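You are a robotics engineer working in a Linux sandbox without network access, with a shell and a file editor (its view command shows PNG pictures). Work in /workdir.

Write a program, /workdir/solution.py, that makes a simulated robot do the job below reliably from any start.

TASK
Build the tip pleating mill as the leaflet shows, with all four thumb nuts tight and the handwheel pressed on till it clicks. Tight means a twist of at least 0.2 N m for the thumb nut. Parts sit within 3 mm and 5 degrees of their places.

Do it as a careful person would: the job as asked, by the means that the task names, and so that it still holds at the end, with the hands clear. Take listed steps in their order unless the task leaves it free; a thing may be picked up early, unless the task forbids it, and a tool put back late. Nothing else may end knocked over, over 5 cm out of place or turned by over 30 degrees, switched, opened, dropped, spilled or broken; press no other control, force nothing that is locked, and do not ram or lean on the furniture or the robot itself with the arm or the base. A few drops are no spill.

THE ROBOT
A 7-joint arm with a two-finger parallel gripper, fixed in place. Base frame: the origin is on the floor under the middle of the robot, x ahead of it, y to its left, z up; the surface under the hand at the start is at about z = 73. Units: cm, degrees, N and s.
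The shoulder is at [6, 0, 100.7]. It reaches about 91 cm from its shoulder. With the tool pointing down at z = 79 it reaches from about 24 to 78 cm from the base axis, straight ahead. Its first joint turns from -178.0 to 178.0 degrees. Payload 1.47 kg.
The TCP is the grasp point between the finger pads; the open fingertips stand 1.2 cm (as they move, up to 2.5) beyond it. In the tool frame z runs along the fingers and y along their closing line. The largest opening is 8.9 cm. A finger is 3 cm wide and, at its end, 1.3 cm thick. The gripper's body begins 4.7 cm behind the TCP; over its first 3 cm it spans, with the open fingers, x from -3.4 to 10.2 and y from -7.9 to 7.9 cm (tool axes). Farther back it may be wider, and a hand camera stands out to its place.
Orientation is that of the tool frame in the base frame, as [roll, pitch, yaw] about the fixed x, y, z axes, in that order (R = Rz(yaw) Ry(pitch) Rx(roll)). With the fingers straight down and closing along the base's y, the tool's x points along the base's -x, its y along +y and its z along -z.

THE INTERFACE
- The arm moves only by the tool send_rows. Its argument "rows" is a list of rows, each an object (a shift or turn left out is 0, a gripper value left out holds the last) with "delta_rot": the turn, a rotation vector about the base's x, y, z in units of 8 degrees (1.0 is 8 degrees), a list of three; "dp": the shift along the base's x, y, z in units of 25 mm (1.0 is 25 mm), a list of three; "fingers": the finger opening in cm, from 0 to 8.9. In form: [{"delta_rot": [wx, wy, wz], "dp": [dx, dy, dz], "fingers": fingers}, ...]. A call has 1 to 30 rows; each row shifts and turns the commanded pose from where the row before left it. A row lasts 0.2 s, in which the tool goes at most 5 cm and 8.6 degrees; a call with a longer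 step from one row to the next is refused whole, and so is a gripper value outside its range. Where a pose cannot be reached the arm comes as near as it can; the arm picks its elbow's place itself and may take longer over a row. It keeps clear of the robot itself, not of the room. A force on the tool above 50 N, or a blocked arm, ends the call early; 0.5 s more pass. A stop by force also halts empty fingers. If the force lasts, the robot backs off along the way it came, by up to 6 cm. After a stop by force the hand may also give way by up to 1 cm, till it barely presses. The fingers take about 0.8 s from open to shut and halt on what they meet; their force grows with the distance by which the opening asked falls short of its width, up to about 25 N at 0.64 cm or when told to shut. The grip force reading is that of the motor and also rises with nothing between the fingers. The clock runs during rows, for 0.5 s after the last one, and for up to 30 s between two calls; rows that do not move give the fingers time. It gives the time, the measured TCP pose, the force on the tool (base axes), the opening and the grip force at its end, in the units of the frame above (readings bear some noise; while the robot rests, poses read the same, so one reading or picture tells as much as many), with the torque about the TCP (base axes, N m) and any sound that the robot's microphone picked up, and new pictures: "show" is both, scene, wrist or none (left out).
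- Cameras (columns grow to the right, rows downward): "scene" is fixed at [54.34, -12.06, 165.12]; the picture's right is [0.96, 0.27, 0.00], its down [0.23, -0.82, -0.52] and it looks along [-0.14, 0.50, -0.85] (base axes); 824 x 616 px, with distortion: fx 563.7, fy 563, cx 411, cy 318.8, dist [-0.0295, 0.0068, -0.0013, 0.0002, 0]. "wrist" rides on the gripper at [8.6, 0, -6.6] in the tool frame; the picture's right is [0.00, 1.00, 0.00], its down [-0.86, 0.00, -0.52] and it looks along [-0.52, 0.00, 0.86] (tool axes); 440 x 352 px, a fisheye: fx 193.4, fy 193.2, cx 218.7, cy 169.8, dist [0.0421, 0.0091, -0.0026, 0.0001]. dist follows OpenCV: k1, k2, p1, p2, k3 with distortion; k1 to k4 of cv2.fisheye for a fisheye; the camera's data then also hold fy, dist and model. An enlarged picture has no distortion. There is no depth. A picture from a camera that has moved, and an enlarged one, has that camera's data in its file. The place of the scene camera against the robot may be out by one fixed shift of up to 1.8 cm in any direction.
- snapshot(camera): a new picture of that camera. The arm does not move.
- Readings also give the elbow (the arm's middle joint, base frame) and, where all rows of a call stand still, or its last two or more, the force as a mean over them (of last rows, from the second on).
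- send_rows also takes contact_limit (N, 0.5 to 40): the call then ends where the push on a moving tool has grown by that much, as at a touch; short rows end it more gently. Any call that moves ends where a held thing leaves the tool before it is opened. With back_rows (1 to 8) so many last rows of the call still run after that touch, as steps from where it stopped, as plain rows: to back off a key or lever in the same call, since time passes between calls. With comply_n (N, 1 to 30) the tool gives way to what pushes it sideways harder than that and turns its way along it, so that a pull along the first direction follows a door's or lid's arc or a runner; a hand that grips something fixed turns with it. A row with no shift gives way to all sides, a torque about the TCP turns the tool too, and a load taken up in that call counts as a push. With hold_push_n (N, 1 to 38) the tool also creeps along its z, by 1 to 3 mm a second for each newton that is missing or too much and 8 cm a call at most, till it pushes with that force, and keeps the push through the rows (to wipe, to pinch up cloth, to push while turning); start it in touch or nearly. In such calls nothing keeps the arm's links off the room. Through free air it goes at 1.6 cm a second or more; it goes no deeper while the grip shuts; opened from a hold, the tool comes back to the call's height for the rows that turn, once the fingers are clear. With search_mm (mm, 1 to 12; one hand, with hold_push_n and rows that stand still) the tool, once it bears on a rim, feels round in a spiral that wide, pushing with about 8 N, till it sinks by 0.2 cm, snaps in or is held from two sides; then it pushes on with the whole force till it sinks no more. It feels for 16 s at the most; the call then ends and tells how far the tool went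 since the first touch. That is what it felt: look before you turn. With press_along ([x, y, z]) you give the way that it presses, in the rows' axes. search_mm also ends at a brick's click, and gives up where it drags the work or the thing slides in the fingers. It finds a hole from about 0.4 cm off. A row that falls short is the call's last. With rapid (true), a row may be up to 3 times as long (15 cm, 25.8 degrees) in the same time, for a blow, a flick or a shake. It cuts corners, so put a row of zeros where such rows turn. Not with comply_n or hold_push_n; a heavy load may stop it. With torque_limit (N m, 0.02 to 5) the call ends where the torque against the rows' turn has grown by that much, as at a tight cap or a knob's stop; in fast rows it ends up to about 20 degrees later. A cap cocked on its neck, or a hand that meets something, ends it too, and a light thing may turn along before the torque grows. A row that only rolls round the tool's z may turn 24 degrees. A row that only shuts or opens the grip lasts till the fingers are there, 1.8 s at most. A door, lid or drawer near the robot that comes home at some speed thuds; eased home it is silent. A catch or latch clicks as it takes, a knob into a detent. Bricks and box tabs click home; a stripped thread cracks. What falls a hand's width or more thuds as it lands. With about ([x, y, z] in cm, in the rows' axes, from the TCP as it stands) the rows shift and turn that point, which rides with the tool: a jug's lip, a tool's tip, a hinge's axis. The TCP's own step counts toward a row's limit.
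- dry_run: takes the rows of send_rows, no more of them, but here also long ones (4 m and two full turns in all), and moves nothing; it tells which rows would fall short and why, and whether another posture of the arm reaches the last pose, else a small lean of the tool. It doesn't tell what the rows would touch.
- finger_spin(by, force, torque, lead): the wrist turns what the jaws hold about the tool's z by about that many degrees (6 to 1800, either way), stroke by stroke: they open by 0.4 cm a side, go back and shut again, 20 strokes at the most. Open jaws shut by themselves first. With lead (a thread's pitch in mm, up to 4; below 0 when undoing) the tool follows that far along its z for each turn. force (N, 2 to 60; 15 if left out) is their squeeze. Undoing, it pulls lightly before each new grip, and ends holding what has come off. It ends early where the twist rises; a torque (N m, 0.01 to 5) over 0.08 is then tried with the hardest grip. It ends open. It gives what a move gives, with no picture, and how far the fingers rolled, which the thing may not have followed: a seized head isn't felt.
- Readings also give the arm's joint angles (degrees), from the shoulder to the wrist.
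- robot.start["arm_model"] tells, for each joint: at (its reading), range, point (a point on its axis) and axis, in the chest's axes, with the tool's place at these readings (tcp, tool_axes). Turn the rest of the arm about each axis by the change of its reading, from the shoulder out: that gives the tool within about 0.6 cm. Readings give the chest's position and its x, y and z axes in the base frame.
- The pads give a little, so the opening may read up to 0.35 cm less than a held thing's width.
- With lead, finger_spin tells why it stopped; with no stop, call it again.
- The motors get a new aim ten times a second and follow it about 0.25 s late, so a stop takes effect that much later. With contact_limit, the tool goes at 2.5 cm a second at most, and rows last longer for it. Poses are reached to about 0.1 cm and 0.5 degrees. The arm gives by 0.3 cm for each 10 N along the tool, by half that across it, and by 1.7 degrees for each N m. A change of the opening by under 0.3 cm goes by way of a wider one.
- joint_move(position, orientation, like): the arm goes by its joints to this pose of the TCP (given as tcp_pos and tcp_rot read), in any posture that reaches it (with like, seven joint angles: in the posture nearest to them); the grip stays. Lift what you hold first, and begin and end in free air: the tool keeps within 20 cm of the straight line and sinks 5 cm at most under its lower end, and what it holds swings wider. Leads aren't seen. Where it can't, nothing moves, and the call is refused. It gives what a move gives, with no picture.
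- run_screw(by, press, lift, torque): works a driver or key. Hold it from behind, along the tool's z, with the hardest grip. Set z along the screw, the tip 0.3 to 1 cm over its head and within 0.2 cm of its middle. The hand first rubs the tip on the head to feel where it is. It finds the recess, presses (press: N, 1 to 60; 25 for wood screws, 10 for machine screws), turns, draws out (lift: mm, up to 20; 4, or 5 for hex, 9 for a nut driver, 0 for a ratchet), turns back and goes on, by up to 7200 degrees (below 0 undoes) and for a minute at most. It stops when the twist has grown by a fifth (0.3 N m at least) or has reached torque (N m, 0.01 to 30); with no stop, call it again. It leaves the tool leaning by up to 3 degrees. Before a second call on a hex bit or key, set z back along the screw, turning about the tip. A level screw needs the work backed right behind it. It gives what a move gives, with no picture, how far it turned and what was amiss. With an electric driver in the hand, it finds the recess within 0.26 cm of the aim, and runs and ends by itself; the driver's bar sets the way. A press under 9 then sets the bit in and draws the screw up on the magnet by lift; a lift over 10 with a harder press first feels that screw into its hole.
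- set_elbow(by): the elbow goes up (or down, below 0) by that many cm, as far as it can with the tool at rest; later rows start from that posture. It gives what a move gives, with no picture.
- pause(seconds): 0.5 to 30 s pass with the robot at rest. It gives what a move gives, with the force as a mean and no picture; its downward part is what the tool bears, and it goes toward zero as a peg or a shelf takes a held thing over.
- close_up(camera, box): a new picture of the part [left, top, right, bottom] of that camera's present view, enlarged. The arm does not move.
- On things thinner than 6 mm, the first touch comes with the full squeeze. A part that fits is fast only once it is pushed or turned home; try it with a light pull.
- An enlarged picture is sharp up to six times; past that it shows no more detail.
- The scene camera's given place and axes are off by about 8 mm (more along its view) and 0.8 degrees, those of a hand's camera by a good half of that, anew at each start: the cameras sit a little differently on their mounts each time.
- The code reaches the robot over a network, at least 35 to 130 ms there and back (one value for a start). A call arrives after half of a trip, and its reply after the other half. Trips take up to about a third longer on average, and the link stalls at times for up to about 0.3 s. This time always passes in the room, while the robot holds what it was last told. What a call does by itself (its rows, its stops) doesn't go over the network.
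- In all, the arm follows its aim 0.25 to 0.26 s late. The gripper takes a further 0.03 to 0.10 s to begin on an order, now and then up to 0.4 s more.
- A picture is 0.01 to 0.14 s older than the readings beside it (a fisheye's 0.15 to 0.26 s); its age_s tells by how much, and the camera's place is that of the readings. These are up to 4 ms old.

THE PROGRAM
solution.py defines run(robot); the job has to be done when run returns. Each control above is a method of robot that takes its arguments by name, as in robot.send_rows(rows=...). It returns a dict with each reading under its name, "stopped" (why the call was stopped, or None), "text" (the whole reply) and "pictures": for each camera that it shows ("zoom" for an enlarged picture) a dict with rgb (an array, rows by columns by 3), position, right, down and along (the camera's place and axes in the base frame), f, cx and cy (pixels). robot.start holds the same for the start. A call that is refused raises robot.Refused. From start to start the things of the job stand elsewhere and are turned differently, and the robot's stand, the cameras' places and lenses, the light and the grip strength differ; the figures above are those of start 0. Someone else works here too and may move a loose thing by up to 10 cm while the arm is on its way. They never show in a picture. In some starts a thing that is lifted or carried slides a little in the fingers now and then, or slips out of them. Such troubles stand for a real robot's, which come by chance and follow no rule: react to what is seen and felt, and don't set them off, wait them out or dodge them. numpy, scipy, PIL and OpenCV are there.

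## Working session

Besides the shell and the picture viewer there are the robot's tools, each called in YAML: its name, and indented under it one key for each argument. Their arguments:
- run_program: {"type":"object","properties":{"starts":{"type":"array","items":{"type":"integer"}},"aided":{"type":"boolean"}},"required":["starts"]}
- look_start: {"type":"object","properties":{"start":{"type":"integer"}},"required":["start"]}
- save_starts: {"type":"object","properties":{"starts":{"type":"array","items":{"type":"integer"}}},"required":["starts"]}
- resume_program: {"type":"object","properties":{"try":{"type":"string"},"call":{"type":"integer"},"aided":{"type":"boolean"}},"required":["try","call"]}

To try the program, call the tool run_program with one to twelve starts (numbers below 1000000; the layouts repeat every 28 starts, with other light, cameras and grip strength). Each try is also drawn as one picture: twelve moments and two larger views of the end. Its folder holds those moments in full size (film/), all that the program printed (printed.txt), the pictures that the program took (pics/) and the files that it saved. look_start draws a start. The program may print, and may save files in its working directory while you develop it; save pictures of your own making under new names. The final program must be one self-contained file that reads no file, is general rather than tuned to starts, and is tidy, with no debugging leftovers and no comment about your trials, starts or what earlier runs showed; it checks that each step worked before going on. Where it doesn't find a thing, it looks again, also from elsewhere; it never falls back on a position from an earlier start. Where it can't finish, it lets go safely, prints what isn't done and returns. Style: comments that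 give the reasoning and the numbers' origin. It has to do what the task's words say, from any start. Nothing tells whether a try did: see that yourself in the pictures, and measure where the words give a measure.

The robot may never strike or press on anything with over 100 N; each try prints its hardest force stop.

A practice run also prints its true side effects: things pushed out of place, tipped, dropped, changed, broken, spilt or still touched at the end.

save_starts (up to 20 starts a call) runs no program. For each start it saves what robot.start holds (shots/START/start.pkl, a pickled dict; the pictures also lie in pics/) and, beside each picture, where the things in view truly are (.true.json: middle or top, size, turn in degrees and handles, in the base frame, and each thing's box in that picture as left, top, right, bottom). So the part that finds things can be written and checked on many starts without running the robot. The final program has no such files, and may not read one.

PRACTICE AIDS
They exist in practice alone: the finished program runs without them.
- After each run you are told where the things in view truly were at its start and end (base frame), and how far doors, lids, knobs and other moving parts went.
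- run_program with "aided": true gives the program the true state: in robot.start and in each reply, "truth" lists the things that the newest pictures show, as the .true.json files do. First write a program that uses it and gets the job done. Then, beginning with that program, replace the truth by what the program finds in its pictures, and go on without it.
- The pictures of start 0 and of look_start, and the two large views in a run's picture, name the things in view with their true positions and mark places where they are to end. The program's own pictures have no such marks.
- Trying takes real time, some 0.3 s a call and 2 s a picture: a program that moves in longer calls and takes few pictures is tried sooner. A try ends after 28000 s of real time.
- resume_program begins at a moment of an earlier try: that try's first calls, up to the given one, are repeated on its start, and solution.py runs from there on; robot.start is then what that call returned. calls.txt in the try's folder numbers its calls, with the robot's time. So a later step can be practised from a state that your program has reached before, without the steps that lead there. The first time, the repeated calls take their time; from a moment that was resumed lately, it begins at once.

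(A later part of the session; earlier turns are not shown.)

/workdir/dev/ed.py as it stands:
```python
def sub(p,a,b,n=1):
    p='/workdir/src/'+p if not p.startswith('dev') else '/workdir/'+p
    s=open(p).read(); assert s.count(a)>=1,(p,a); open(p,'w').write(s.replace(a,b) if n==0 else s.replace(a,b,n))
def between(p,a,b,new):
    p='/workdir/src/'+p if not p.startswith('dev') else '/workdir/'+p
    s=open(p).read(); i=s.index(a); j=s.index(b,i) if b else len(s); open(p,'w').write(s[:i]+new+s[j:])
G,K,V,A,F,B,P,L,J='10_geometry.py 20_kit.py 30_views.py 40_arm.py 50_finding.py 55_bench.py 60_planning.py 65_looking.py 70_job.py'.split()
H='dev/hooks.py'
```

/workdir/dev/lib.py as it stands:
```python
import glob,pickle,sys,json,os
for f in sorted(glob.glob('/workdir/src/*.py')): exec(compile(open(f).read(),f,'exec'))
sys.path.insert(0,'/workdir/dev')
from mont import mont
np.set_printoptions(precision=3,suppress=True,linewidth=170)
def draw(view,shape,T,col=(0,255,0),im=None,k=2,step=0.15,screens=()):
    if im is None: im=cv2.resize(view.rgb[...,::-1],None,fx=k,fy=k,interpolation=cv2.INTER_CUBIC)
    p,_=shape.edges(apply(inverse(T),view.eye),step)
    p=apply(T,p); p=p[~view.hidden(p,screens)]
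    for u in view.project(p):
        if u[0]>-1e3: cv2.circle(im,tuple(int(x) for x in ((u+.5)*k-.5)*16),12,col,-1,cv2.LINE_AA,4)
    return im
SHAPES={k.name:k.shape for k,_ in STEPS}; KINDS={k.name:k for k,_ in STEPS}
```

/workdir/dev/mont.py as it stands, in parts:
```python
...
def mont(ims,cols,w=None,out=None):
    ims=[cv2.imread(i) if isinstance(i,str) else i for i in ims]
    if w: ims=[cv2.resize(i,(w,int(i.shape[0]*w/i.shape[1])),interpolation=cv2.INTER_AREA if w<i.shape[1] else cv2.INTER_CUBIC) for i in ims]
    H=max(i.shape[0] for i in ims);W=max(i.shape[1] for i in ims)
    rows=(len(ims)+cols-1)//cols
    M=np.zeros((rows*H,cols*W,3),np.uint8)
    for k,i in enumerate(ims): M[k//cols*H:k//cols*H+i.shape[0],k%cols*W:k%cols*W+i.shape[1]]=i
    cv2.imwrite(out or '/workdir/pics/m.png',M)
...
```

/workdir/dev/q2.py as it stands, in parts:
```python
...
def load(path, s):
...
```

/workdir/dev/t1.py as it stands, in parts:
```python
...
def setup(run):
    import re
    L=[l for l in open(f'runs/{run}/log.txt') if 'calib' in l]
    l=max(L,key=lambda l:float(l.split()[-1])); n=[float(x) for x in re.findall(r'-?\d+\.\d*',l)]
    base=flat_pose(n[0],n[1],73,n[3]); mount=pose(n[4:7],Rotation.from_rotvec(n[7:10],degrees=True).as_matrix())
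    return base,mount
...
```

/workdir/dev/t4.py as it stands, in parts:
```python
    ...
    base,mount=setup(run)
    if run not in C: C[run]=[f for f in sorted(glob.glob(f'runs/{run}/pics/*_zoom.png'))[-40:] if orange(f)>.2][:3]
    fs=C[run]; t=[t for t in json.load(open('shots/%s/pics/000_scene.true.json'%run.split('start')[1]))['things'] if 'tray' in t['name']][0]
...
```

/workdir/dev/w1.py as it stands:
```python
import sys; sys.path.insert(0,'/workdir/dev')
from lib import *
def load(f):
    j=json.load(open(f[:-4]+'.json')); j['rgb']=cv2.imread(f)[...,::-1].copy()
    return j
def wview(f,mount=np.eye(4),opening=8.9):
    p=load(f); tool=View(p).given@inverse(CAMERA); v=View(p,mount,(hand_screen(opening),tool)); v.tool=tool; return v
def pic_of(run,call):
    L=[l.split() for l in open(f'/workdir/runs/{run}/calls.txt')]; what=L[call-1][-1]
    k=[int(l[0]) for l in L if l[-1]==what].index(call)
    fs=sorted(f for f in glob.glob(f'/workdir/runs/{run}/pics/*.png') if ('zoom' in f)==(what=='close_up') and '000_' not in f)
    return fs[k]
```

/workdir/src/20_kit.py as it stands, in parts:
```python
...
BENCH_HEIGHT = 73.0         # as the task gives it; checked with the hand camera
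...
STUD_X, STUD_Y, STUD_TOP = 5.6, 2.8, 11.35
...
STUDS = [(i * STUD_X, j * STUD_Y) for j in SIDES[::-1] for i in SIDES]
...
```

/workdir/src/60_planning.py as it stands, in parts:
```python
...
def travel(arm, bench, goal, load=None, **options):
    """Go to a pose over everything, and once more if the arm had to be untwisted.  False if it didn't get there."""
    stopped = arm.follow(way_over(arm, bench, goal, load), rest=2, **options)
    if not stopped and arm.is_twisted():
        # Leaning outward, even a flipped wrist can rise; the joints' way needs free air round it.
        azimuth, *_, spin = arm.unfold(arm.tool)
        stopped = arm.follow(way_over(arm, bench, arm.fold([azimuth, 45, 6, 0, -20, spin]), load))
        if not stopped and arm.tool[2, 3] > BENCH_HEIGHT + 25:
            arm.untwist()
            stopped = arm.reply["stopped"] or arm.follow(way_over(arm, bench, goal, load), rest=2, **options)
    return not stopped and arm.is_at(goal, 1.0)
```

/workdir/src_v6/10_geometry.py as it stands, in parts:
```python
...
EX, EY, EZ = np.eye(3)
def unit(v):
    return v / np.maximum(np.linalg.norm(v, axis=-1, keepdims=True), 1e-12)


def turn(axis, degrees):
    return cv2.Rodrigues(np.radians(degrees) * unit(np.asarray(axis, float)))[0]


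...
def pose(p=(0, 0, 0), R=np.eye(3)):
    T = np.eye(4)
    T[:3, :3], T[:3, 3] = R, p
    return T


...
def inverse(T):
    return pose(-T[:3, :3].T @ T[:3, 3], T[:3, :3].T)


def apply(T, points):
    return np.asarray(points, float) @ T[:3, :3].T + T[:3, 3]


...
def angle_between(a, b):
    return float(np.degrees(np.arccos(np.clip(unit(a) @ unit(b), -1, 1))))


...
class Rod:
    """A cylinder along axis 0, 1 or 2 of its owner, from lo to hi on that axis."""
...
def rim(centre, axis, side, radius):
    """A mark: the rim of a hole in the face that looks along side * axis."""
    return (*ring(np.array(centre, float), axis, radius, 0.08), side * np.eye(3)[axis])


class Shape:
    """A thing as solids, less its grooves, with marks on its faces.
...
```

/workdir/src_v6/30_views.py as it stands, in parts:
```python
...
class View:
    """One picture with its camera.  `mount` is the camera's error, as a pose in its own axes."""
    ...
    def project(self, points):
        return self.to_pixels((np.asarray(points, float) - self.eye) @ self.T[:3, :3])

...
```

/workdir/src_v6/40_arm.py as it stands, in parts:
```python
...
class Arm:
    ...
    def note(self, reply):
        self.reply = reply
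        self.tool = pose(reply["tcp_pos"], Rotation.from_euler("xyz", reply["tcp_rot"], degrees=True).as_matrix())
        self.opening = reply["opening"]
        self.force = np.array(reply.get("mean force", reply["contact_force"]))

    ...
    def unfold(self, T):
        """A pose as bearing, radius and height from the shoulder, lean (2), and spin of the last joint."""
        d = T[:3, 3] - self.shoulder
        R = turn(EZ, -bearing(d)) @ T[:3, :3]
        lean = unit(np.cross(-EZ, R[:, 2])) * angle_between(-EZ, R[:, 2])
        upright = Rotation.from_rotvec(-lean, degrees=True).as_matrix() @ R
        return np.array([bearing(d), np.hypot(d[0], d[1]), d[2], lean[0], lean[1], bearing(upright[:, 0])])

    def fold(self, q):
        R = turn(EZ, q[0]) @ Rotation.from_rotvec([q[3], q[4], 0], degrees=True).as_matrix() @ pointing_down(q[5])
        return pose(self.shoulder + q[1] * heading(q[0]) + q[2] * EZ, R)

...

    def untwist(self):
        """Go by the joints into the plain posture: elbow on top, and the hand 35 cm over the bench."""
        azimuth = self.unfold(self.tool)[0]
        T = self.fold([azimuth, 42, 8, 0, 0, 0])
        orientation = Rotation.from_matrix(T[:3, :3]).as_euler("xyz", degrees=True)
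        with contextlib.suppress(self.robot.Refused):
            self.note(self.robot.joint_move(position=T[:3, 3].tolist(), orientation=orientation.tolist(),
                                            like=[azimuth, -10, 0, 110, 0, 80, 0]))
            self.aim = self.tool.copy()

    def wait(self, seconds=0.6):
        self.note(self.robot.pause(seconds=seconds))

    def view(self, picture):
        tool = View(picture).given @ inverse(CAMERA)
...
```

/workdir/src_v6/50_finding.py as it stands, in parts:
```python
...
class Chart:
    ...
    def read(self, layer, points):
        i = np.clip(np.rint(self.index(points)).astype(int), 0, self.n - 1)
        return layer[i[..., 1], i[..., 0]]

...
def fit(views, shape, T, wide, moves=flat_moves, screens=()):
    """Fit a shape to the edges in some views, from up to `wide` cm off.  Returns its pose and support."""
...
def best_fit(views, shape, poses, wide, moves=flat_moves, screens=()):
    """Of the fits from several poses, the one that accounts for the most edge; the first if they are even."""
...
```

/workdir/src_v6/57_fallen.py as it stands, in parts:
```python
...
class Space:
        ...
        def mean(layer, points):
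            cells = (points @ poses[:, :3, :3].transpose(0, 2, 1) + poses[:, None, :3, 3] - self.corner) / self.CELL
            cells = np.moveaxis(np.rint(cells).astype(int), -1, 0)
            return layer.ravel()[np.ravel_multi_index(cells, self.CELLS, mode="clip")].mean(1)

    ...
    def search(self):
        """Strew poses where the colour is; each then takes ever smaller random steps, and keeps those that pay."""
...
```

run_program:
  starts: [233]

```text
start 233: the program ran to its end; ended at 778 s after 161 calls; force stops 0; side effects: none; picture: runs/041_start233/film.png
truly, at the start (base frame, cm): brown bearing block middle [30.8, 43.6, 73.7], turned -49.0 degrees; brown bearing block middle [24.2, 54.3, 73.7], turned -28.0 degrees; white bearing block middle [20.0, 40.5, 74.5], turned -81.0 degrees; white bearing block middle [42.0, 53.1, 74.5], turned 56.0 degrees; blue bearing block middle [35.7, 59.6, 74.0], turned 141.0 degrees; blue bearing block middle [29.9, 71.3, 74.0], turned 116.0 degrees; steel roller middle [59.9, 22.6, 75.3], turned 34.0 degrees; brass roller middle [64.0, 27.2, 75.3], turned 34.0 degrees; feed guide middle [64.5, 0.3, 74.0], turned -8.0 degrees; catch tray middle [24.4, 31.9, 74.5], turned 123.0 degrees; handwheel middle [70.2, 16.5, 76.3], turned -146.0 degrees; thumb nut middle [56.2, 12.2, 73.7], turned -43.0 degrees; thumb nut middle [34.6, 39.0, 73.7], turned 163.0 degrees; thumb nut middle [44.9, 17.5, 73.7], turned -102.0 degrees; thumb nut middle [80.8, 28.1, 73.7], turned 2.0 degrees
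truly, at the end (base frame, cm): brown bearing block middle [30.8, 43.6, 73.7], turned -49.0 degrees; brown bearing block middle [24.2, 54.3, 73.7], turned -28.0 degrees; white bearing block middle [20.0, 40.5, 74.5], turned -81.0 degrees; white bearing block middle [42.0, 53.1, 74.5], turned 56.0 degrees; blue bearing block middle [35.7, 59.6, 74.0], turned 141.0 degrees; blue bearing block middle [29.9, 71.3, 74.0], turned 116.0 degrees; steel roller middle [59.9, 22.6, 75.3], turned 34.0 degrees; brass roller middle [64.0, 27.2, 75.3], turned 34.0 degrees; feed guide middle [64.5, 0.3, 74.0], turned -8.0 degrees; catch tray middle [24.4, 31.9, 74.5], turned 123.0 degrees; handwheel middle [70.2, 16.5, 76.3], turned -146.0 degrees; thumb nut middle [56.2, 12.2, 73.7], turned -43.0 degrees; thumb nut middle [34.6, 39.0, 73.7], turned 163.0 degrees; thumb nut middle [44.9, 17.5, 73.7], turned -102.0 degrees; thumb nut middle [80.8, 28.1, 73.7], turned 2.0 degrees
[  27.    8.  -18.   90. -174.  -63.   98.] ['ok', 'ok', 'ok', 'ok', 'ok']
[  56.    8.  -37.   91. -173.  -63.   98.] ['ok', 'ok', 'ok', 'ok', 'ok']
[  30.    8.    1.   90. -174.  -63. -160.] ['ok', 'ok', 'ok', 'ok', 'ok']
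[  30.    8.  -21.   90.  174.  -63. -160.] ['ok', 'ok', 'NO', 'ok', 'ok']
[  30.    8.  -11.   90. -169.  -63. -100.] ['ok', 'ok', 'ok', 'ok', 'ok']
[  30.    8.   20.   90.  169.  -63. -100.] ['ok', 'ok', 'ok', 'ok', 'ok']
[  30.    8.    3.   90. -165.  -63.  -40.] ['ok', 'ok', 'ok', 'ok', 'ok']
[ 30.   8.  15.  90. 170. -63. -40.] ['ok', 'ok', 'ok', 'ok', 'ok']
[  30.    8.  -10.   90. -172.  -63.   20.] ['ok', 'ok', 'ok', 'ok', 'ok']
[ 30.   8. -12.  90. 169. -63.  20.] ['ok', 'ok', 'ok', 'ok', 'ok']
[  30.    8.  -22.   90. -169.  -63.   80.] ['ok', 'ok', 'ok', 'ok', 'ok']
[ 30.   8. -18.  90. 167. -63.  80.] ['ok', 'ok', 'ok', 'ok', 'ok']
[  30.    8.   15.   90. -168.  -63.  110.] ['ok', 'ok', 'ok', 'ok', 'ok']
[ 30.   8.  -1.  90. 174. -63. 110.] ['ok', 'ok', 'ok', 'ok', 'ok']
[  30.    8.   28.   90. -172.  -63.  160.] ['ok', 'ok', 'ok', 'ok', 'ok']
[ 30.   8.   2.  90. 167. -63. 160.] ['ok', 'ok', 'ok', 'ok', 'ok']
```

```bash
cd /workdir; grep -B12 -A6 "^\[261 1142s\] !! UNTWIST" runs/030_*/log.txt | cut -c1-200; python - <<'E'
exec(open('dev/ed.py').read())
between(A,"    def untwist(self):","    def wait(",'''    def untwist(self):
        """Go by the joints into the plain posture: elbow on top, and the hand 35 cm or more over the bench.
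        Where no way is found to one such pose, there may be one to another."""
        azimuth = self.unfold(self.tool)[0]
        for (radius, height, lean), spin in itertools.product(((42, 8, 0), (50, 15, -20), (52, 22, -50)), (0, 90, -90)):
            T = self.fold([azimuth, radius, height, 0, lean, spin])
            orientation = Rotation.from_matrix(T[:3, :3]).as_euler("xyz", degrees=True)
            with contextlib.suppress(self.robot.Refused):
                self.note(self.robot.joint_move(position=T[:3, 3].tolist(), orientation=orientation.tolist(),
                                                like=[azimuth, -10, 0, 110, 0, 80, -spin]))
                self.aim = self.tool.copy()
                return

''')
sub(P,'''        # Leaning outward, even a flipped wrist can rise; the joints' way needs free air round it.
''','''        # Leaning outward, even a flipped wrist can rise.  The joints' way may sink by 5 cm, and has to clear the mill.
''')
sub(P,"arm.tool[2, 3] > BENCH_HEIGHT + 25:","arm.tool[2, 3] > BENCH_HEIGHT + STUD_TOP + 8:")
E
awk 'length>120 {print FILENAME": "FNR}' src/*
```

```text
runs/030_start100/log.txt-[241 950s] take thumb nut True o 2.59 J7 -55/-68 off [-0.08  0.17  2.02]
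runs/030_start100/log.txt-[243 953s] hold thumb nut  sup 0.71/0.71 d [ 0.01  0.   -0.01] rot 0.0 true-est [-0.03 -0.03 -0.02] tilt 0
runs/030_start100/log.txt-[245 955s]     send_rows ['stopped in row 6: the force on the tool changed by as much as was asked; the commanded pose now lies on the ro'] F [2.4, 1.6, -0.2] o 2.59
runs/030_start100/log.txt-[245 957s] push thumb nut True short 0.06 F [ 2.4  1.6 -0.2]
runs/030_start100/log.txt-[248 959s]     finger_spin ['fingers rolled: 720.0', 'strokes: 6'] F [-0.9, 0.5, 1.0] o 3.89
runs/030_start100/log.txt-[250 1010s]     finger_spin ['fingers rolled: 720.0', 'strokes: 6'] F [-0.3, 0.3, 0.1] o 3.89
runs/030_start100/log.txt-[252 1060s]     finger_spin ['fingers rolled: 720.0', 'strokes: 6'] F [0.4, -0.3, 0.2] o 3.93
runs/030_start100/log.txt-[254 1110s]     finger_spin ['fingers rolled: 31.0', 'strokes: 2', 'stopped: the twist at the wrist rose to the torque asked for'] F [0.6, -0.1, -0.2] o 3.98
runs/030_start100/log.txt-[256 1126s] confirm thumb nut True 1 sup 0.64 [-0.    0.05 -0.03] true-est [ 0.03 -0.01 -0.05] tilt 0
runs/030_start100/log.txt-[256 1126s] plan handwheel  [35.9 12.8  3.2] direct w5.0 lean 15 spin 123 slack 3.2 cost 3.6 (1.1s)
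runs/030_start100/log.txt-[258 1136s] !! FORCED FLIP False [68.1, 8.3, -32.1, 90.1, -173.9, -63.1, 175.1]
runs/030_start100/log.txt-[259 1136s]     send_rows ['out of reach, approached as far as the arm can: row 12 (row 12: the arm is stretched; short by 0.6 cm and 2.0 '] F [1.2, -0.1, -0.4] o 6.25
runs/030_start100/log.txt:[261 1142s] !! UNTWIST [56.1, 7.6, -37.1, 91.1, -173.4, -62.8, 98.0] > [56.1, 7.6, -37.1, 91.1, -173.4, -62.8, 98.0]
runs/030_start100/log.txt-[262 1142s]     send_rows ['out of reach, approached as far as the arm can: row 8 (row 8: the arm is stretched; short by 1.5 cm and 2.0 de'] F [-0.2, 0.9, 0.5] o 6.25
runs/030_start100/log.txt-[262 1144s] !! GO FAILED [27.92  1.12 20.28] [34.47 10.5  11.24] [21.5, 64.7, -28.8, 22.9, -147.1, -79.9, 68.3]
runs/030_start100/log.txt-[262 1144s] plan handwheel  [35.9 12.8  3.2] direct w5.0 lean 15 spin -57 slack 3.2 cost 4.0 (0.9s)
runs/030_start100/log.txt-[263 1144s]     send_rows ['out of reach, approached as far as the arm can: row 3 (row 3: the arm is stretched; short by 0.7 cm and 7.0 de'] F [0.1, -0.2, -0.5] o 6.25
runs/030_start100/log.txt-[265 1154s] !! UNTWIST [66.4, 11.6, -56.9, 90.6, -166.0, -63.6, 72.1] > [22.7, -11.5, -3.1, 109.5, -0.4, 81.9, 0.4]
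runs/030_start100/log.txt-[268 1158s] examine handwheel True sup 0.58 rest 0 tilt 0 moved [ 0.54 -0.48  0.02] true-est [-0.07 -0.06  0.04] tilt 90
```

```bash
cd /workdir; cat src/57_fallen.py; ls runs/038_start225/pics | sed -n '1,5p'; ls runs/038_start225/pics | grep -E '^(39[0-9]|4[0-4][0-9])' | grep png | tr '\n' ' '; cat dev/mont.py
```

```text
# ----------------------------------------------------------------------------
# Making out a part that may lie anyhow: on its side, askew, on the mill
# ----------------------------------------------------------------------------
def lookalikes(kind, T, any_way_up=False):
    """The poses that T may have been mistaken for: turned by quarters, or off by a rib or a rim."""
    shape, poses = kind.shape, [T]
    core = pose(shape.mid * [kind is not STEEL, 1, 1])      # the steel roller's body lies off its middle
    for R in Rotation.create_group("O").as_matrix() if any_way_up else [turn(T[2, :3], a) for a in (90, 180, 270)]:
        U = T @ core @ pose(R=R) @ inverse(core)
        overlaps = shape.distance(apply(inverse(T) @ U, shape.corners)).mean() < 1.2
        if overlaps and all(angle_apart(U, V @ kind.alike).min() > 20 for V in poses):
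            poses.append(U)
    offsets = {STEEL: (0, -0.5, 0.5, -1, 1), BRASS: (0, -0.5, 0.5, -1, 1), WHEEL: (0, -0.5, 0.5)}.get(kind, (0,))
    return [U @ pose(x * EX) for U in poses for x in offsets if not x or any_way_up or abs(U[2, 0]) < 0.5]


def colour_votes(bench, view, part):
    """For each cell of a view's chart: up to 1 for the part's colour where another colour was due,
    down to -1 where the colour that was due is there."""
    top = TopView(view, bench.chart, bench.strip | bench.wood)

    def loosely(kind):
        # Flanks are darker than tops, and glint; the pale and the dark grey have no room for that.
        return top.like(kind.tint + np.array([(-0.03, 0.1), (-0.1, 0.1), (-1, 0.6)]) * (kind not in (WHITE, NUT)))

    base, uprights = (top.outline(shape, bench.base) > 0 for shape in (BASE.shape, UPRIGHTS))
    covers = {p: cv2.dilate(top.outline(p.shape, p.T), np.ones((3, 3))) > 0
              for p in bench.parts if p.T is not None and p is not part}
    plate = base & top.seen & ~np.any([uprights, *covers.values()], axis=0)
    due = np.where(bench.room_on_wood > 0.5, top.wood, 1)
    if bench.board is not None:
        due = np.where(top.outline(BOARD.shape, bench.board), top.like(BOARD.tint), due)
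    if plate.any():
        grey = np.median(top.tint[plate], axis=0)
        due = np.where(base, top.like(grey[:, None] + np.outer([0.1, 0.12, 0.25], SIDES)), due)
    due = np.where(uprights, loosely(STEEL), due)
    for p, cover in covers.items():
        due = np.where(cover, np.maximum(loosely(p.kind), due), due)
    own = loosely(part.kind) * (1 - top.wood)
    return (own * (1 - due) - (1 - own) * (0.4 + 0.6 * due)) * top.seen


class Space:
    """A grid of 30 x 30 x 16 cm over a point of the bench that tells where a part may be: near 1 where
    all views show its colour, below 0 where they show something else or a known thing stands."""
    CELL, CELLS = 0.4, (76, 76, 41)

    def __init__(self, bench, part, views, centre):
        self.kind, self.shape, self.rng = part.kind, part.shape, np.random.default_rng(0)
        self.corner = np.array([centre[0] - 15, centre[1] - 15, bench.height - 1])
        self.points = points = self.corner + self.CELL * np.indices(self.CELLS).reshape(3, -1).T
        things, votes = bench.things(part), []
        for view in views:
            sight = points - view.eye
            on_bench = view.eye + sight * (view.eye[2] - bench.height) / np.maximum(-sight[:, 2:], 1.0)
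            votes.append(bench.chart.read(colour_votes(bench, view, part), on_bench))
        likely = np.max(votes, axis=0) > 0.1
        for view, vote in zip(views, votes):
            vote[likely] *= ~view.hidden(points[likely], things)
        taken = points[:, 2] < bench.height - 0.3
        for shape, T in things:
            taken[likely] |= shape.distance(apply(inverse(T), points[likely])) < -0.15
        votes = np.mean(votes, axis=0)
        self.seen = gaussian_filter(votes.reshape(self.CELLS), 0.6)
        self.free = gaussian_filter(np.where(taken, -1.5, votes).reshape(self.CELLS), 0.6)
        # Points just under the part's surface, and points a little way out from it.
        cloud = self.shape.mid + self.rng.uniform(-1, 1, (40000, 3)) * (np.ptp(self.shape.corners, axis=0) / 2 + 1)
        gap = self.shape.distance(cloud)
        self.within, self.around = cloud[(gap < -0.05) & (gap > -0.4)][:150], cloud[(gap > 0.3) & (gap < 0.9)][:150]

    def score(self, poses):
        """High where the part's colour fills a pose and ends at its surface."""
        def mean(layer, points):
            cells = (points @ poses[:, :3, :3].transpose(0, 2, 1) + poses[:, None, :3, 3] - self.corner) / self.CELL
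            cells = np.moveaxis(np.rint(cells).astype(int), -1, 0)
            return layer.ravel()[np.ravel_multi_index(cells, self.CELLS, mode="clip")].mean(1)

        return mean(self.free, self.within) - 0.7 * mean(self.seen, self.around)

    def best_of(self, poses, most):
        """The poses that score best, no two of them alike."""
        out, middles = [], poses[:, :3] @ [*self.shape.mid, 1]
        for i in np.argsort(-self.score(poses)):
            if all(np.linalg.norm(middles[i] - middles[j]) > 0.9
                   or angle_apart(poses[i], poses[j] @ self.kind.alike).min() > 25 for j in out):
                out.append(i)
                if len(out) == most:
                    break
        return list(poses[out])

    def search(self):
        """Strew poses where the colour is; each then takes ever smaller random steps, and keeps those that pay."""
        def poses_of(middles, turns):
            poses = np.tile(np.eye(4), (len(turns), 1, 1))
            poses[:, :3, :3], poses[:, :3, 3] = turns, middles - turns @ self.shape.mid
            return poses

        weight = np.maximum(self.free.ravel(), 0) ** 3 + 1e-9
        middles = self.rng.choice(self.points, 4000, p=weight / weight.sum())
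        turns = Rotation.from_quat(self.rng.normal(size=(4000, 4))).as_matrix()
        scores = self.score(poses_of(middles, turns))
        for k, step in enumerate(np.geomspace(1.0, 0.12, 90)):
            shifts, swings = step * self.rng.normal(size=(2, *middles.shape))
            m, t = middles + 0.7 * shifts, Rotation.from_rotvec(swings / self.shape.size).as_matrix() @ turns
            s = self.score(poses_of(m, t))
            better = s > scores
            middles[better], turns[better], scores[better] = m[better], t[better], s[better]
            if k in (15, 35):
                keep = np.argsort(-scores)[:len(scores) // 2]
                middles, turns, scores = middles[keep], turns[keep], scores[keep]
        return self.best_of(poses_of(middles, turns)[scores >= min(0.6 * scores.max(), scores.max())], 24)


def can_lie(bench, part, T):
    """A part is neither within another one, nor afloat."""
    middle, skin = apply(T, part.shape.mid), apply(T, part.shape.skin(0.3))
    others = [p for p in bench.parts if p.T is not None and p is not part]
    gaps = [shape.distance(apply(inverse(U), skin)).min() for shape, U in bench.things(part)]
    return (all(p.shape.distance(apply(inverse(p.T), middle)) > 0.2 for p in others)
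            and min(skin[:, 2].min() - bench.height, *gaps) < 0.5)


def free_pose(bench, part, wide, close, centre, sightings):
    """A part's pose near a point and its support, from wide and enlarged views of several sides.
    Colour proposes the poses, and the edges decide."""
    kind, shape, screens = part.kind, part.shape, bench.things(part)
    space = Space(bench, part, wide, centre)
    starts = space.search() + sightings
    starts += [T for k, at in STEPS if k is kind for T in lookalikes(kind, bench.base @ pose(at))]
    if kind is NUT:
        # A nut has nearly the grey of the base's plate; there it is sought only lying flat, which leaves less choice.
        grid = itertools.product(np.arange(-7.5, 7.5, 0.2), np.arange(-11, 11, 0.2), [PLATE_TOP])
        flat = space.best_of(np.array([bench.base @ pose(at) for at in grid]), 12)
        either_way_up = [T @ rest for T in flat for rest in kind.rests[::2]]
        starts.append(best_fit(close, shape, either_way_up, 0.3, screens=screens)[0])
    T, _ = best_fit(close, shape, [T for T in starts if can_lie(bench, part, T)] or starts, 0.3, six_moves, screens)
    nudges = space.rng.normal(size=(20, 6)) * np.repeat([0.3, 0.4 / shape.size], 3)      # out of a near miss
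    T, _ = best_fit(close, shape, [T] + [moved(T, six_moves(T), by) for by in nudges], 0.2, six_moves, screens)
    T, support = best_fit(close, shape, lookalikes(kind, T, any_way_up=True), 0.15, six_moves, screens)
    # A few edges fit anywhere, so the support counts in full only where a good third of them is in view.
    whole = sum(len(shape.edges(apply(inverse(T), view.eye), 0.3)[0]) for view in close)
    return T, support * min(edge_length(close, shape, T, screens) / (0.35 * whole), 1) * can_lie(bench, part, T)
000_scene.json
000_scene.png
000_wrist.json
000_wrist.png
003_wrist.json
391_zoom.png 394_zoom.png 399_zoom.png 401_wrist.png 402_zoom.png 405_zoom.png 411_wrist.png 412_zoom.png 414_wrist.png 415_zoom.png 417_wrist.png 418_zoom.png 420_wrist.png 421_zoom.png 423_wrist.png 424_zoom.png 428_zoom.png 431_zoom.png 436_wrist.png 437_zoom.png 439_wrist.png 440_zoom.png 442_wrist.png 443_zoom.png 445_wrist.png 446_zoom.png import sys,cv2,numpy as np
def mont(ims,cols,w=None,out=None):
    ims=[cv2.imread(i) if isinstance(i,str) else i for i in ims]
    if w: ims=[cv2.resize(i,(w,int(i.shape[0]*w/i.shape[1])),interpolation=cv2.INTER_AREA if w<i.shape[1] else cv2.INTER_CUBIC) for i in ims]
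    H=max(i.shape[0] for i in ims);W=max(i.shape[1] for i in ims)
    rows=(len(ims)+cols-1)//cols
    M=np.zeros((rows*H,cols*W,3),np.uint8)
    for k,i in enumerate(ims): M[k//cols*H:k//cols*H+i.shape[0],k%cols*W:k%cols*W+i.shape[1]]=i
    cv2.imwrite(out or '/workdir/pics/m.png',M)
if __name__=='__main__': mont(sys.argv[3:],int(sys.argv[1]),int(sys.argv[2]))
```

```bash
cd /workdir/runs/038_start225/pics; ls | grep -E '^(39[0-9]|4[0-6][0-9])' | grep png | tr '\n' ' '; python /workdir/dev/mont.py 4 330 394_zoom.png 399_zoom.png 402_zoom.png 405_zoom.png 412_zoom.png 415_zoom.png 418_zoom.png 421_zoom.png 424_zoom.png 428_zoom.png 431_zoom.png 437_zoom.png
```

```text
391_zoom.png 394_zoom.png 399_zoom.png 401_wrist.png 402_zoom.png 405_zoom.png 411_wrist.png 412_zoom.png 414_wrist.png 415_zoom.png 417_wrist.png 418_zoom.png 420_wrist.png 421_zoom.png 423_wrist.png 424_zoom.png 428_zoom.png 431_zoom.png 436_wrist.png 437_zoom.png 439_wrist.png 440_zoom.png 442_wrist.png 443_zoom.png 445_wrist.png 446_zoom.png 450_wrist.png 451_zoom.png 454_wrist.png 455_zoom.png 457_wrist.png 458_zoom.png 460_wrist.png 461_zoom.png 463_wrist.png 464_zoom.png 466_wrist.png 467_zoom.png 469_wrist.png 
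```

View /workdir/pics/m.png

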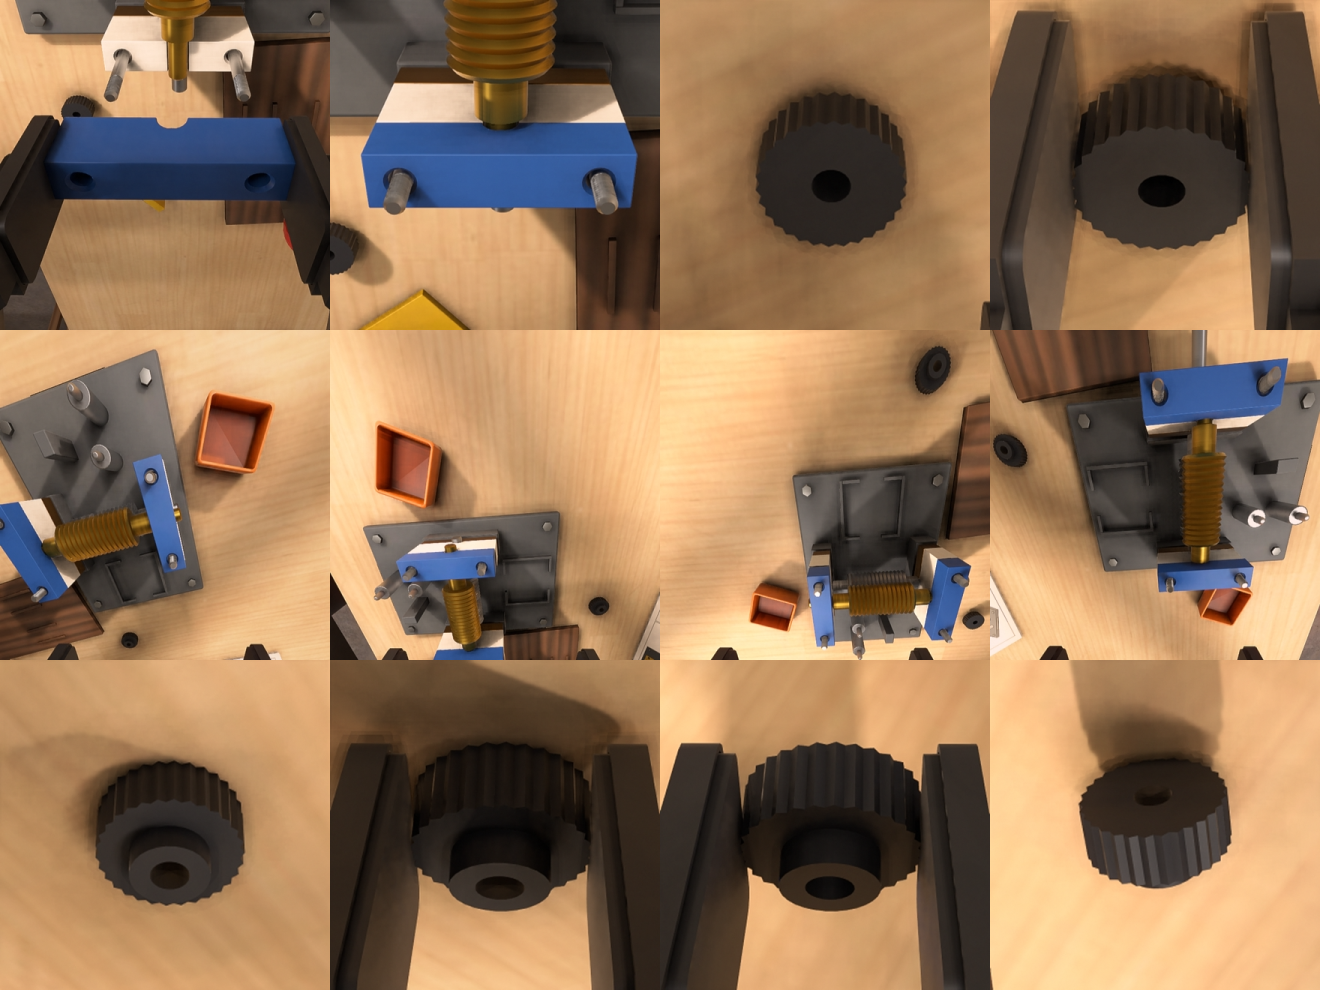

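```bash
cd /workdir/runs/038_start225/pics; L=$(ls | grep -E '^(4[4-9][0-9]|50[0-9])_zoom.png' | head -20); echo $L; python /workdir/dev/mont.py 5 300 $L
```

```text
440_zoom.png 443_zoom.png 446_zoom.png 451_zoom.png 455_zoom.png 458_zoom.png 461_zoom.png 464_zoom.png 467_zoom.png 470_zoom.png 473_zoom.png 476_zoom.png 480_zoom.png 483_zoom.png 486_zoom.png 489_zoom.png 492_zoom.png 500_zoom.png 503_zoom.png 506_zoom.png
```

View /workdir/pics/m.png

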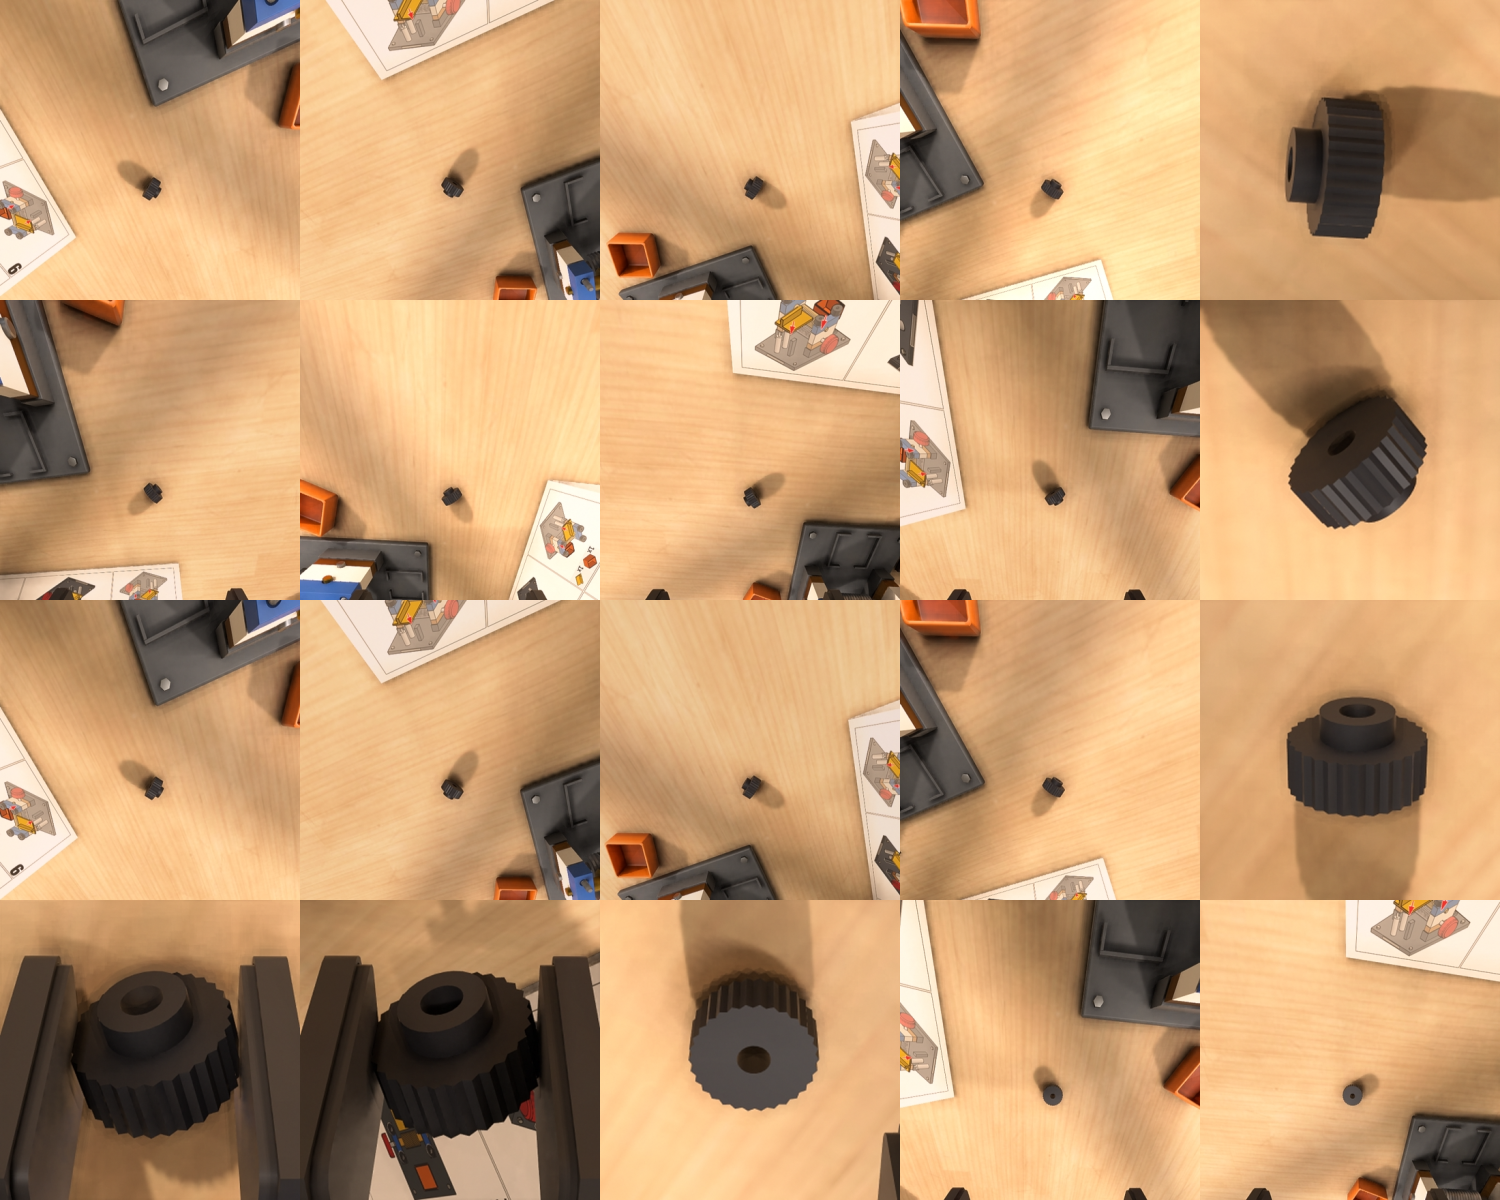

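```bash
cd /workdir; grep calib runs/038_start225/log.txt; cat runs/038_start225/pics/440_zoom.json | head -c 600; echo; sed -n '/^def six_moves/,/^def best_fit/p;/^def fit(/,/^def /p' src/50_finding.py | head -90; sed -n '/^def best_fit/,/^class /p' src/50_finding.py; cat dev/e4.py | head -30
```

```text
[18 29s] calib base [43.94  6.94 72.91] -90.42 mount [ 0.58 -0.12 -0.01] [ 0.7  -0.01  0.07] sup 0.52
[18 29s] calib base [43.42  6.94 72.93] 89.21 mount [ 0.49 -0.17 -0.02] [0.62 0.01 0.47] sup 0.28
{"position": [55.52, 15.54, 101.83], "right": [-0.9312, 0.3647, 0.0028], "down": [0.3126, 0.7942, 0.521], "along": [0.1878, 0.4861, -0.8535], "f": 338.2, "cx": 230.0, "cy": 369.1, "age_s": 0.206}
def six_moves(T):
    return [slide(T[:3, i]) for i in range(3)] + [swing(T[:3, i], T[:3, 3]) for i in range(3)]


def fit(views, shape, T, wide, moves=flat_moves, screens=()):
def fit(views, shape, T, wide, moves=flat_moves, screens=()):
    """Fit a shape to the edges in some views, from up to `wide` cm off.  Returns its pose and support."""
    """Fit a shape to the edges in some views, from up to `wide` cm off.  Returns its pose and support."""
    at = 0.0
    at = 0.0
    for spread in (wide, wide / 3, 0.04):
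    for spread in (wide, wide / 3, 0.04):
        edges = [Edges(v, shape, T, 3 * spread, screens, max(0.15, shape.size / 40)) for v in views if v]
        edges = [Edges(v, shape, T, 3 * spread, screens, max(0.15, shape.size / 40)) for v in views if v]
        edges = [e for e in edges if e.count >= 8]
        edges = [e for e in edges if e.count >= 8]
        if not edges:
        if not edges:
            return T, 0.0
            return T, 0.0
        ways = moves(T)
        ways = moves(T)
        x = settle_edges(edges, [e.rates(ways) for e in edges], spread, spread / 2, np.ones(len(ways)), at)
        x = settle_edges(edges, [e.rates(ways) for e in edges], spread, spread / 2, np.ones(len(ways)), at)
        T, at = moved(T, ways, x), at + x
        T, at = moved(T, ways, x), at + x
    return T, float(np.average([e.support() for e in edges], weights=[e.count for e in edges]))
    return T, float(np.average([e.support() for e in edges], weights=[e.count for e in edges]))




def long_end_hint(view, T, screens):
def long_end_hint(view, T, screens):
    """Above 0 if the steel roller's long end is where the pose T has it: there the shaft looks the same
    before and beyond the place where the short end stops.  Its edges are too faint to tell, beside its glints."""
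    steps, across = [], unit(np.cross(T[:3, 0], T[:3, 3] - view.eye))
    for side in SIDES:
        along = side * np.array([[5.5, 5.8, 6.1, 6.4], [7.7, 8.1, 8.5, 8.9]])
        p = T[:3, 3] + along.reshape(-1, 1, 1) * T[:3, 0] + np.linspace(-0.35, 0.35, 9)[:, None] * across
        px, skin = view.project(p), (p + 0.6 * unit(view.eye - p)).reshape(-1, 3)
        seen = view.inside(px, 2) & ~view.hidden(skin, [*screens, (STEEL.shape, T)]).reshape(8, 9)
        seen, colours = seen.all(1).reshape(2, 4), np.log(view.colours(px) + 20).reshape(2, 4, -1)
        if not seen.any(1).all():
            return 0.0
        steps.append(np.abs(colours[0, seen[0]].mean(0) - colours[1, seen[1]].mean(0)).mean() + 0.02)
    return np.log(steps[0] / steps[1])


def edge_length(views, shape, T, screens=()):
    """How much edge the views show of a posed shape, in points 0.3 cm apart."""
    return sum(e.share.sum() for e in (Edges(v, shape, T, 0.1, screens) for v in views if v) if e.count)


def best_fit(views, shape, poses, wide, moves=flat_moves, screens=()):
def best_fit(views, shape, poses, wide, moves=flat_moves, screens=()):
    """Of the fits from several poses, the one that accounts for the most edge; the first if they are even."""
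    def evidence(T, support):
        hint = sum(long_end_hint(v, T, screens) for v in views if v) if shape is STEEL.shape else 0
        return (support - 0.25) * edge_length(views, shape, T, screens) + 5 * hint

    fits = [fit(views, shape, T, wide, moves, screens) for T in poses]
    return fits[np.argmax([evidence(*f) * (1.03 if f is fits[0] else 1) for f in fits])]
# offline survey regression: scene + first wrist views of earlier runs, optionally with a gain on the pictures
import sys; sys.path.insert(0,'/workdir/dev')
from t1 import *
import re
gain=float(sys.argv[1]); which=sys.argv[2]
N={'brown bearing block': 'brown block', 'white bearing block': 'white block', 'blue bearing block': 'blue block'}
def truth(k):
    out=[]
    for c in ('scene','wrist'):
        t=json.load(open(f'shots/{k%28}/pics/000_{c}.true.json'))
        t=t if isinstance(t,list) else t['things']
        for x in t:
            m=np.array(x.get('centre',x.get('middle')));n=N.get(x['name'],x['name'])
            if not any(n==a and np.linalg.norm(m-b)<.5 for a,b in out): out.append((n,m))
    return out
def g(p,on):
    if on: p['rgb']=np.clip(p['rgb']*gain,0,255).astype('u1')
    return p
sh=np.array([6,0,100.7])
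for run in sys.argv[3:]:
    run=os.path.basename(run); k=int(run.split('start')[1]); base,mount=setup(run); tr=truth(k)
    v=View(g(load(f'runs/{run}/pics/000_scene.png'),'s' in which)); seen=find_base(v,sh)
    if seen is not None: v.set_mount(inverse(v.T)@base@inverse(seen)@v.T)
    b=Bench(base,sh); msg=[]
    def state(tag):
        miss=[p.kind.name for p in b.parts if p.T is None]
        bad=[(p.kind.name,apply(inverse(base),p.middle).round(0)[:2].tolist()) for p in b.parts if p.T is not None and min([np.linalg.norm(p.middle-m) for n,m in tr if n==p.kind.name]+[99])>1.5]
        if miss or bad: msg.append(f'{tag}: {miss or ""} {"BAD "+str(bad) if bad else ""}')
    if 'n' not in which: b.survey(v,True); state('scene' if seen is not None else 'scene NOBASE')
    for i,f in enumerate(sorted(glob.glob(f'runs/{run}/pics/*_wrist.png'))[1:5]):
```

```bash
cd /workdir; cat dev/t1.py; cat > dev/n1.py <<'E'
import sys; sys.path.insert(0,'/workdir/dev')
from t1 import *
run='038_start225'; base,mount=setup(run)
def V(n): return View(load(f'runs/{run}/pics/{n}_zoom.png'),mount)
sets=[[440,443,446,451],[458,461,464,467],[473,476,480,483],[437,455,470,486]]
def shape(boss,edges,r=0.7):
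    d=Rod(2,(0,0),1.26,boss,1.5); b=Rod(2,(0,0),r,0,boss)
    m=[rim((0,0,1.5),2,1,0.33)]
    return Shape([d,b],m+[rim((0,0,0),2,-1,0.33)]*(edges==2)) if edges else Shape([d],m+[rim((0,0,0),2,-1,0.7)],plain=[b])
P=apply(base,(-16.1,14.2,1.26)); 
vs=[V(n) for n in sets[3]+sets[0]]
starts=[pose(P+d,turn(EZ,a)@turn(EX,90))@pose((0,0,-.9)) for a in range(0,360,20) for d in (0*EX,)]
T,s=best_fit(vs,shape(.5,1),starts,0.5,six_moves); print(apply(inverse(base),T[:3,3]),T[:3,2],s)
for boss,e,r in ((.38,0,.7),(.38,1,.7),(.45,1,.7),(.5,1,.7),(.55,1,.7),(.6,1,.7),(.5,1,.65),(.5,1,.75),(.5,2,.7)):
    sh=shape(boss,e,r); row=[]
    for S in sets:
        U,s=fit([V(n) for n in S],sh,T,0.15,six_moves); row.append('%.2f/%2.0f'%(s,angle_between(U[:3,2],T[:3,2])))
    print(boss,e,r,row)
mont([draw(V(n),shape(.5,1),T,k=1,step=.1) for n in sets[3]],4,400)
E
python dev/n1.py
```

```text
import sys; sys.path.insert(0,'/workdir/dev')
from w1 import *
def setup(run):
    import re
    L=[l for l in open(f'runs/{run}/log.txt') if 'calib' in l]
    l=max(L,key=lambda l:float(l.split()[-1])); n=[float(x) for x in re.findall(r'-?\d+\.\d*',l)]
    base=flat_pose(n[0],n[1],73,n[3]); mount=pose(n[4:7],Rotation.from_rotvec(n[7:10],degrees=True).as_matrix())
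    return base,mount
if __name__=='__main__':
  ims=[]
  for run,f,o in (('017_start10','019',3.1),('017_start10','002',8.9),('017_start7','166',3.1)):
    base,mount=setup(run); v=wview(f'runs/{run}/pics/{f}_wrist.png',mount,o)
    top=TopView(v,Chart(base[:3,3],64,.25))
    ims+=[v.rgb[...,::-1],(np.dstack([top.wood*255,top.like(BROWN.tint)*255,top.seen*80])[::-1]).astype('u1')]
  mont(ims,3,500) if 0 else mont(ims[::2]+ims[1::2],3,480)
[-16.466  13.654   1.309] [ 0.572 -0.82   0.001] 0.6075727960883395
0.38 0 0.7 ['0.55/ 1', '0.57/ 1', '0.57/ 0', '0.56/ 0']
0.38 1 0.7 ['0.56/ 0', '0.57/ 1', '0.58/ 1', '0.56/ 0']
0.45 1 0.7 ['0.61/ 1', '0.61/ 1', '0.62/ 1', '0.61/ 0']
0.5 1 0.7 ['0.62/ 1', '0.61/ 0', '0.62/ 1', '0.65/ 0']
0.55 1 0.7 ['0.59/ 1', '0.59/ 1', '0.60/ 1', '0.62/ 0']
0.6 1 0.7 ['0.55/ 1', '0.56/ 1', '0.55/ 1', '0.56/ 0']
0.5 1 0.65 ['0.61/ 1', '0.61/ 1', '0.62/ 1', '0.64/ 0']
0.5 1 0.75 ['0.60/ 1', '0.59/ 0', '0.60/ 1', '0.63/ 0']
0.5 2 0.7 ['0.62/ 1', '0.61/ 0', '0.62/ 1', '0.65/ 0']
```

View /workdir/pics/m.png

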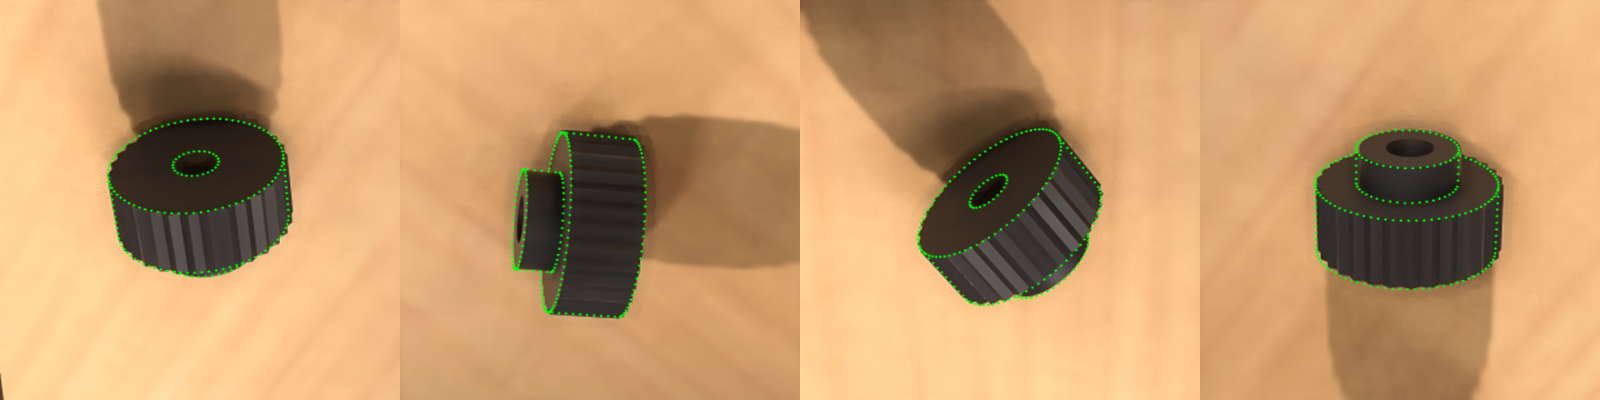

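```bash
cd /workdir; cat dev/w1.py | head -20; cat > dev/n2.py <<'E'
import sys; sys.path.insert(0,'/workdir/dev')
from t1 import *
import re
def shape(boss,edges,r=0.7):
    d=Rod(2,(0,0),1.26,boss,1.5); b=Rod(2,(0,0),r,0,boss)
    m=[rim((0,0,1.5),2,1,0.33)]
    return Shape([d,b],m) if edges else Shape([d],m+[rim((0,0,0),2,-1,0.7)],plain=[b])
A,B=shape(.38,0),shape(.5,1)
res={'bench':[], 'mill':[]}
for run in sorted(glob.glob('runs/038_*')):
    run=os.path.basename(run); base,mount=setup(run)
    spots=[('mill',base@pose((*at,10.1))) for at in STUDS]
    for l in open(f'runs/{run}/log.txt'):
        m=re.search(r'plan thumb nut +\[([^\]]*)\]',l)
        if m:
            p=np.array(m.group(1).split(),float)
            if abs(p[2])<.05: spots.append(('bench',base@pose(p)))
    for f in sorted(glob.glob(f'runs/{run}/pics/*_zoom.png')):
        j=json.load(open(f.replace('.png','.json')))
        if j['f']<900: continue
        v=View(load(f),mount)
        for tag,T in spots:
            px=v.project(apply(T,(0,0,.9)))
            if np.linalg.norm(px-[v.width/2,v.height/2])<25 and np.linalg.norm(v.eye-T[:3,3])>13:
                mv=flat_moves if tag=='bench' else free_height_moves
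                a,b=fit([v],A,T,0.3,mv),fit([v],B,T,0.3,mv)
                if max(a[1],b[1])>.45:
                    d=unit((v.eye-T[:3,3])*[1,1,0])
                    res[tag].append([a[1],b[1],(a[0]-T)[:3,3]@d,(b[0]-T)[:3,3]@d,(a[0]-T)[2,3],(b[0]-T)[2,3]])
                break
for k,r in res.items(): r=np.array(r); print(k,len(r),'mean',r.mean(0),'min',r.min(0),'sd',r.std(0), 'diff',(r[:,3]-r[:,2]).mean())
E
python dev/n2.py
```

```text
import sys; sys.path.insert(0,'/workdir/dev')
from lib import *
def load(f):
    j=json.load(open(f[:-4]+'.json')); j['rgb']=cv2.imread(f)[...,::-1].copy()
    return j
def wview(f,mount=np.eye(4),opening=8.9):
    p=load(f); tool=View(p).given@inverse(CAMERA); v=View(p,mount,(hand_screen(opening),tool)); v.tool=tool; return v
def pic_of(run,call):
    L=[l.split() for l in open(f'/workdir/runs/{run}/calls.txt')]; what=L[call-1][-1]
    k=[int(l[0]) for l in L if l[-1]==what].index(call)
    fs=sorted(f for f in glob.glob(f'/workdir/runs/{run}/pics/*.png') if ('zoom' in f)==(what=='close_up') and '000_' not in f)
    return fs[k]
bench 64 mean [ 0.664  0.678 -0.026 -0.021  0.     0.   ] min [ 0.538  0.571 -0.22  -0.216  0.     0.   ] sd [0.04  0.037 0.091 0.09  0.    0.   ] diff 0.004080748096805819
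mill 40 mean [0.667 0.691 0.02  0.066 0.032 0.102] min [ 0.585  0.609 -0.072  0.012 -0.065  0.023] sd [0.037 0.038 0.044 0.032 0.049 0.038] diff 0.045639109605174345
```

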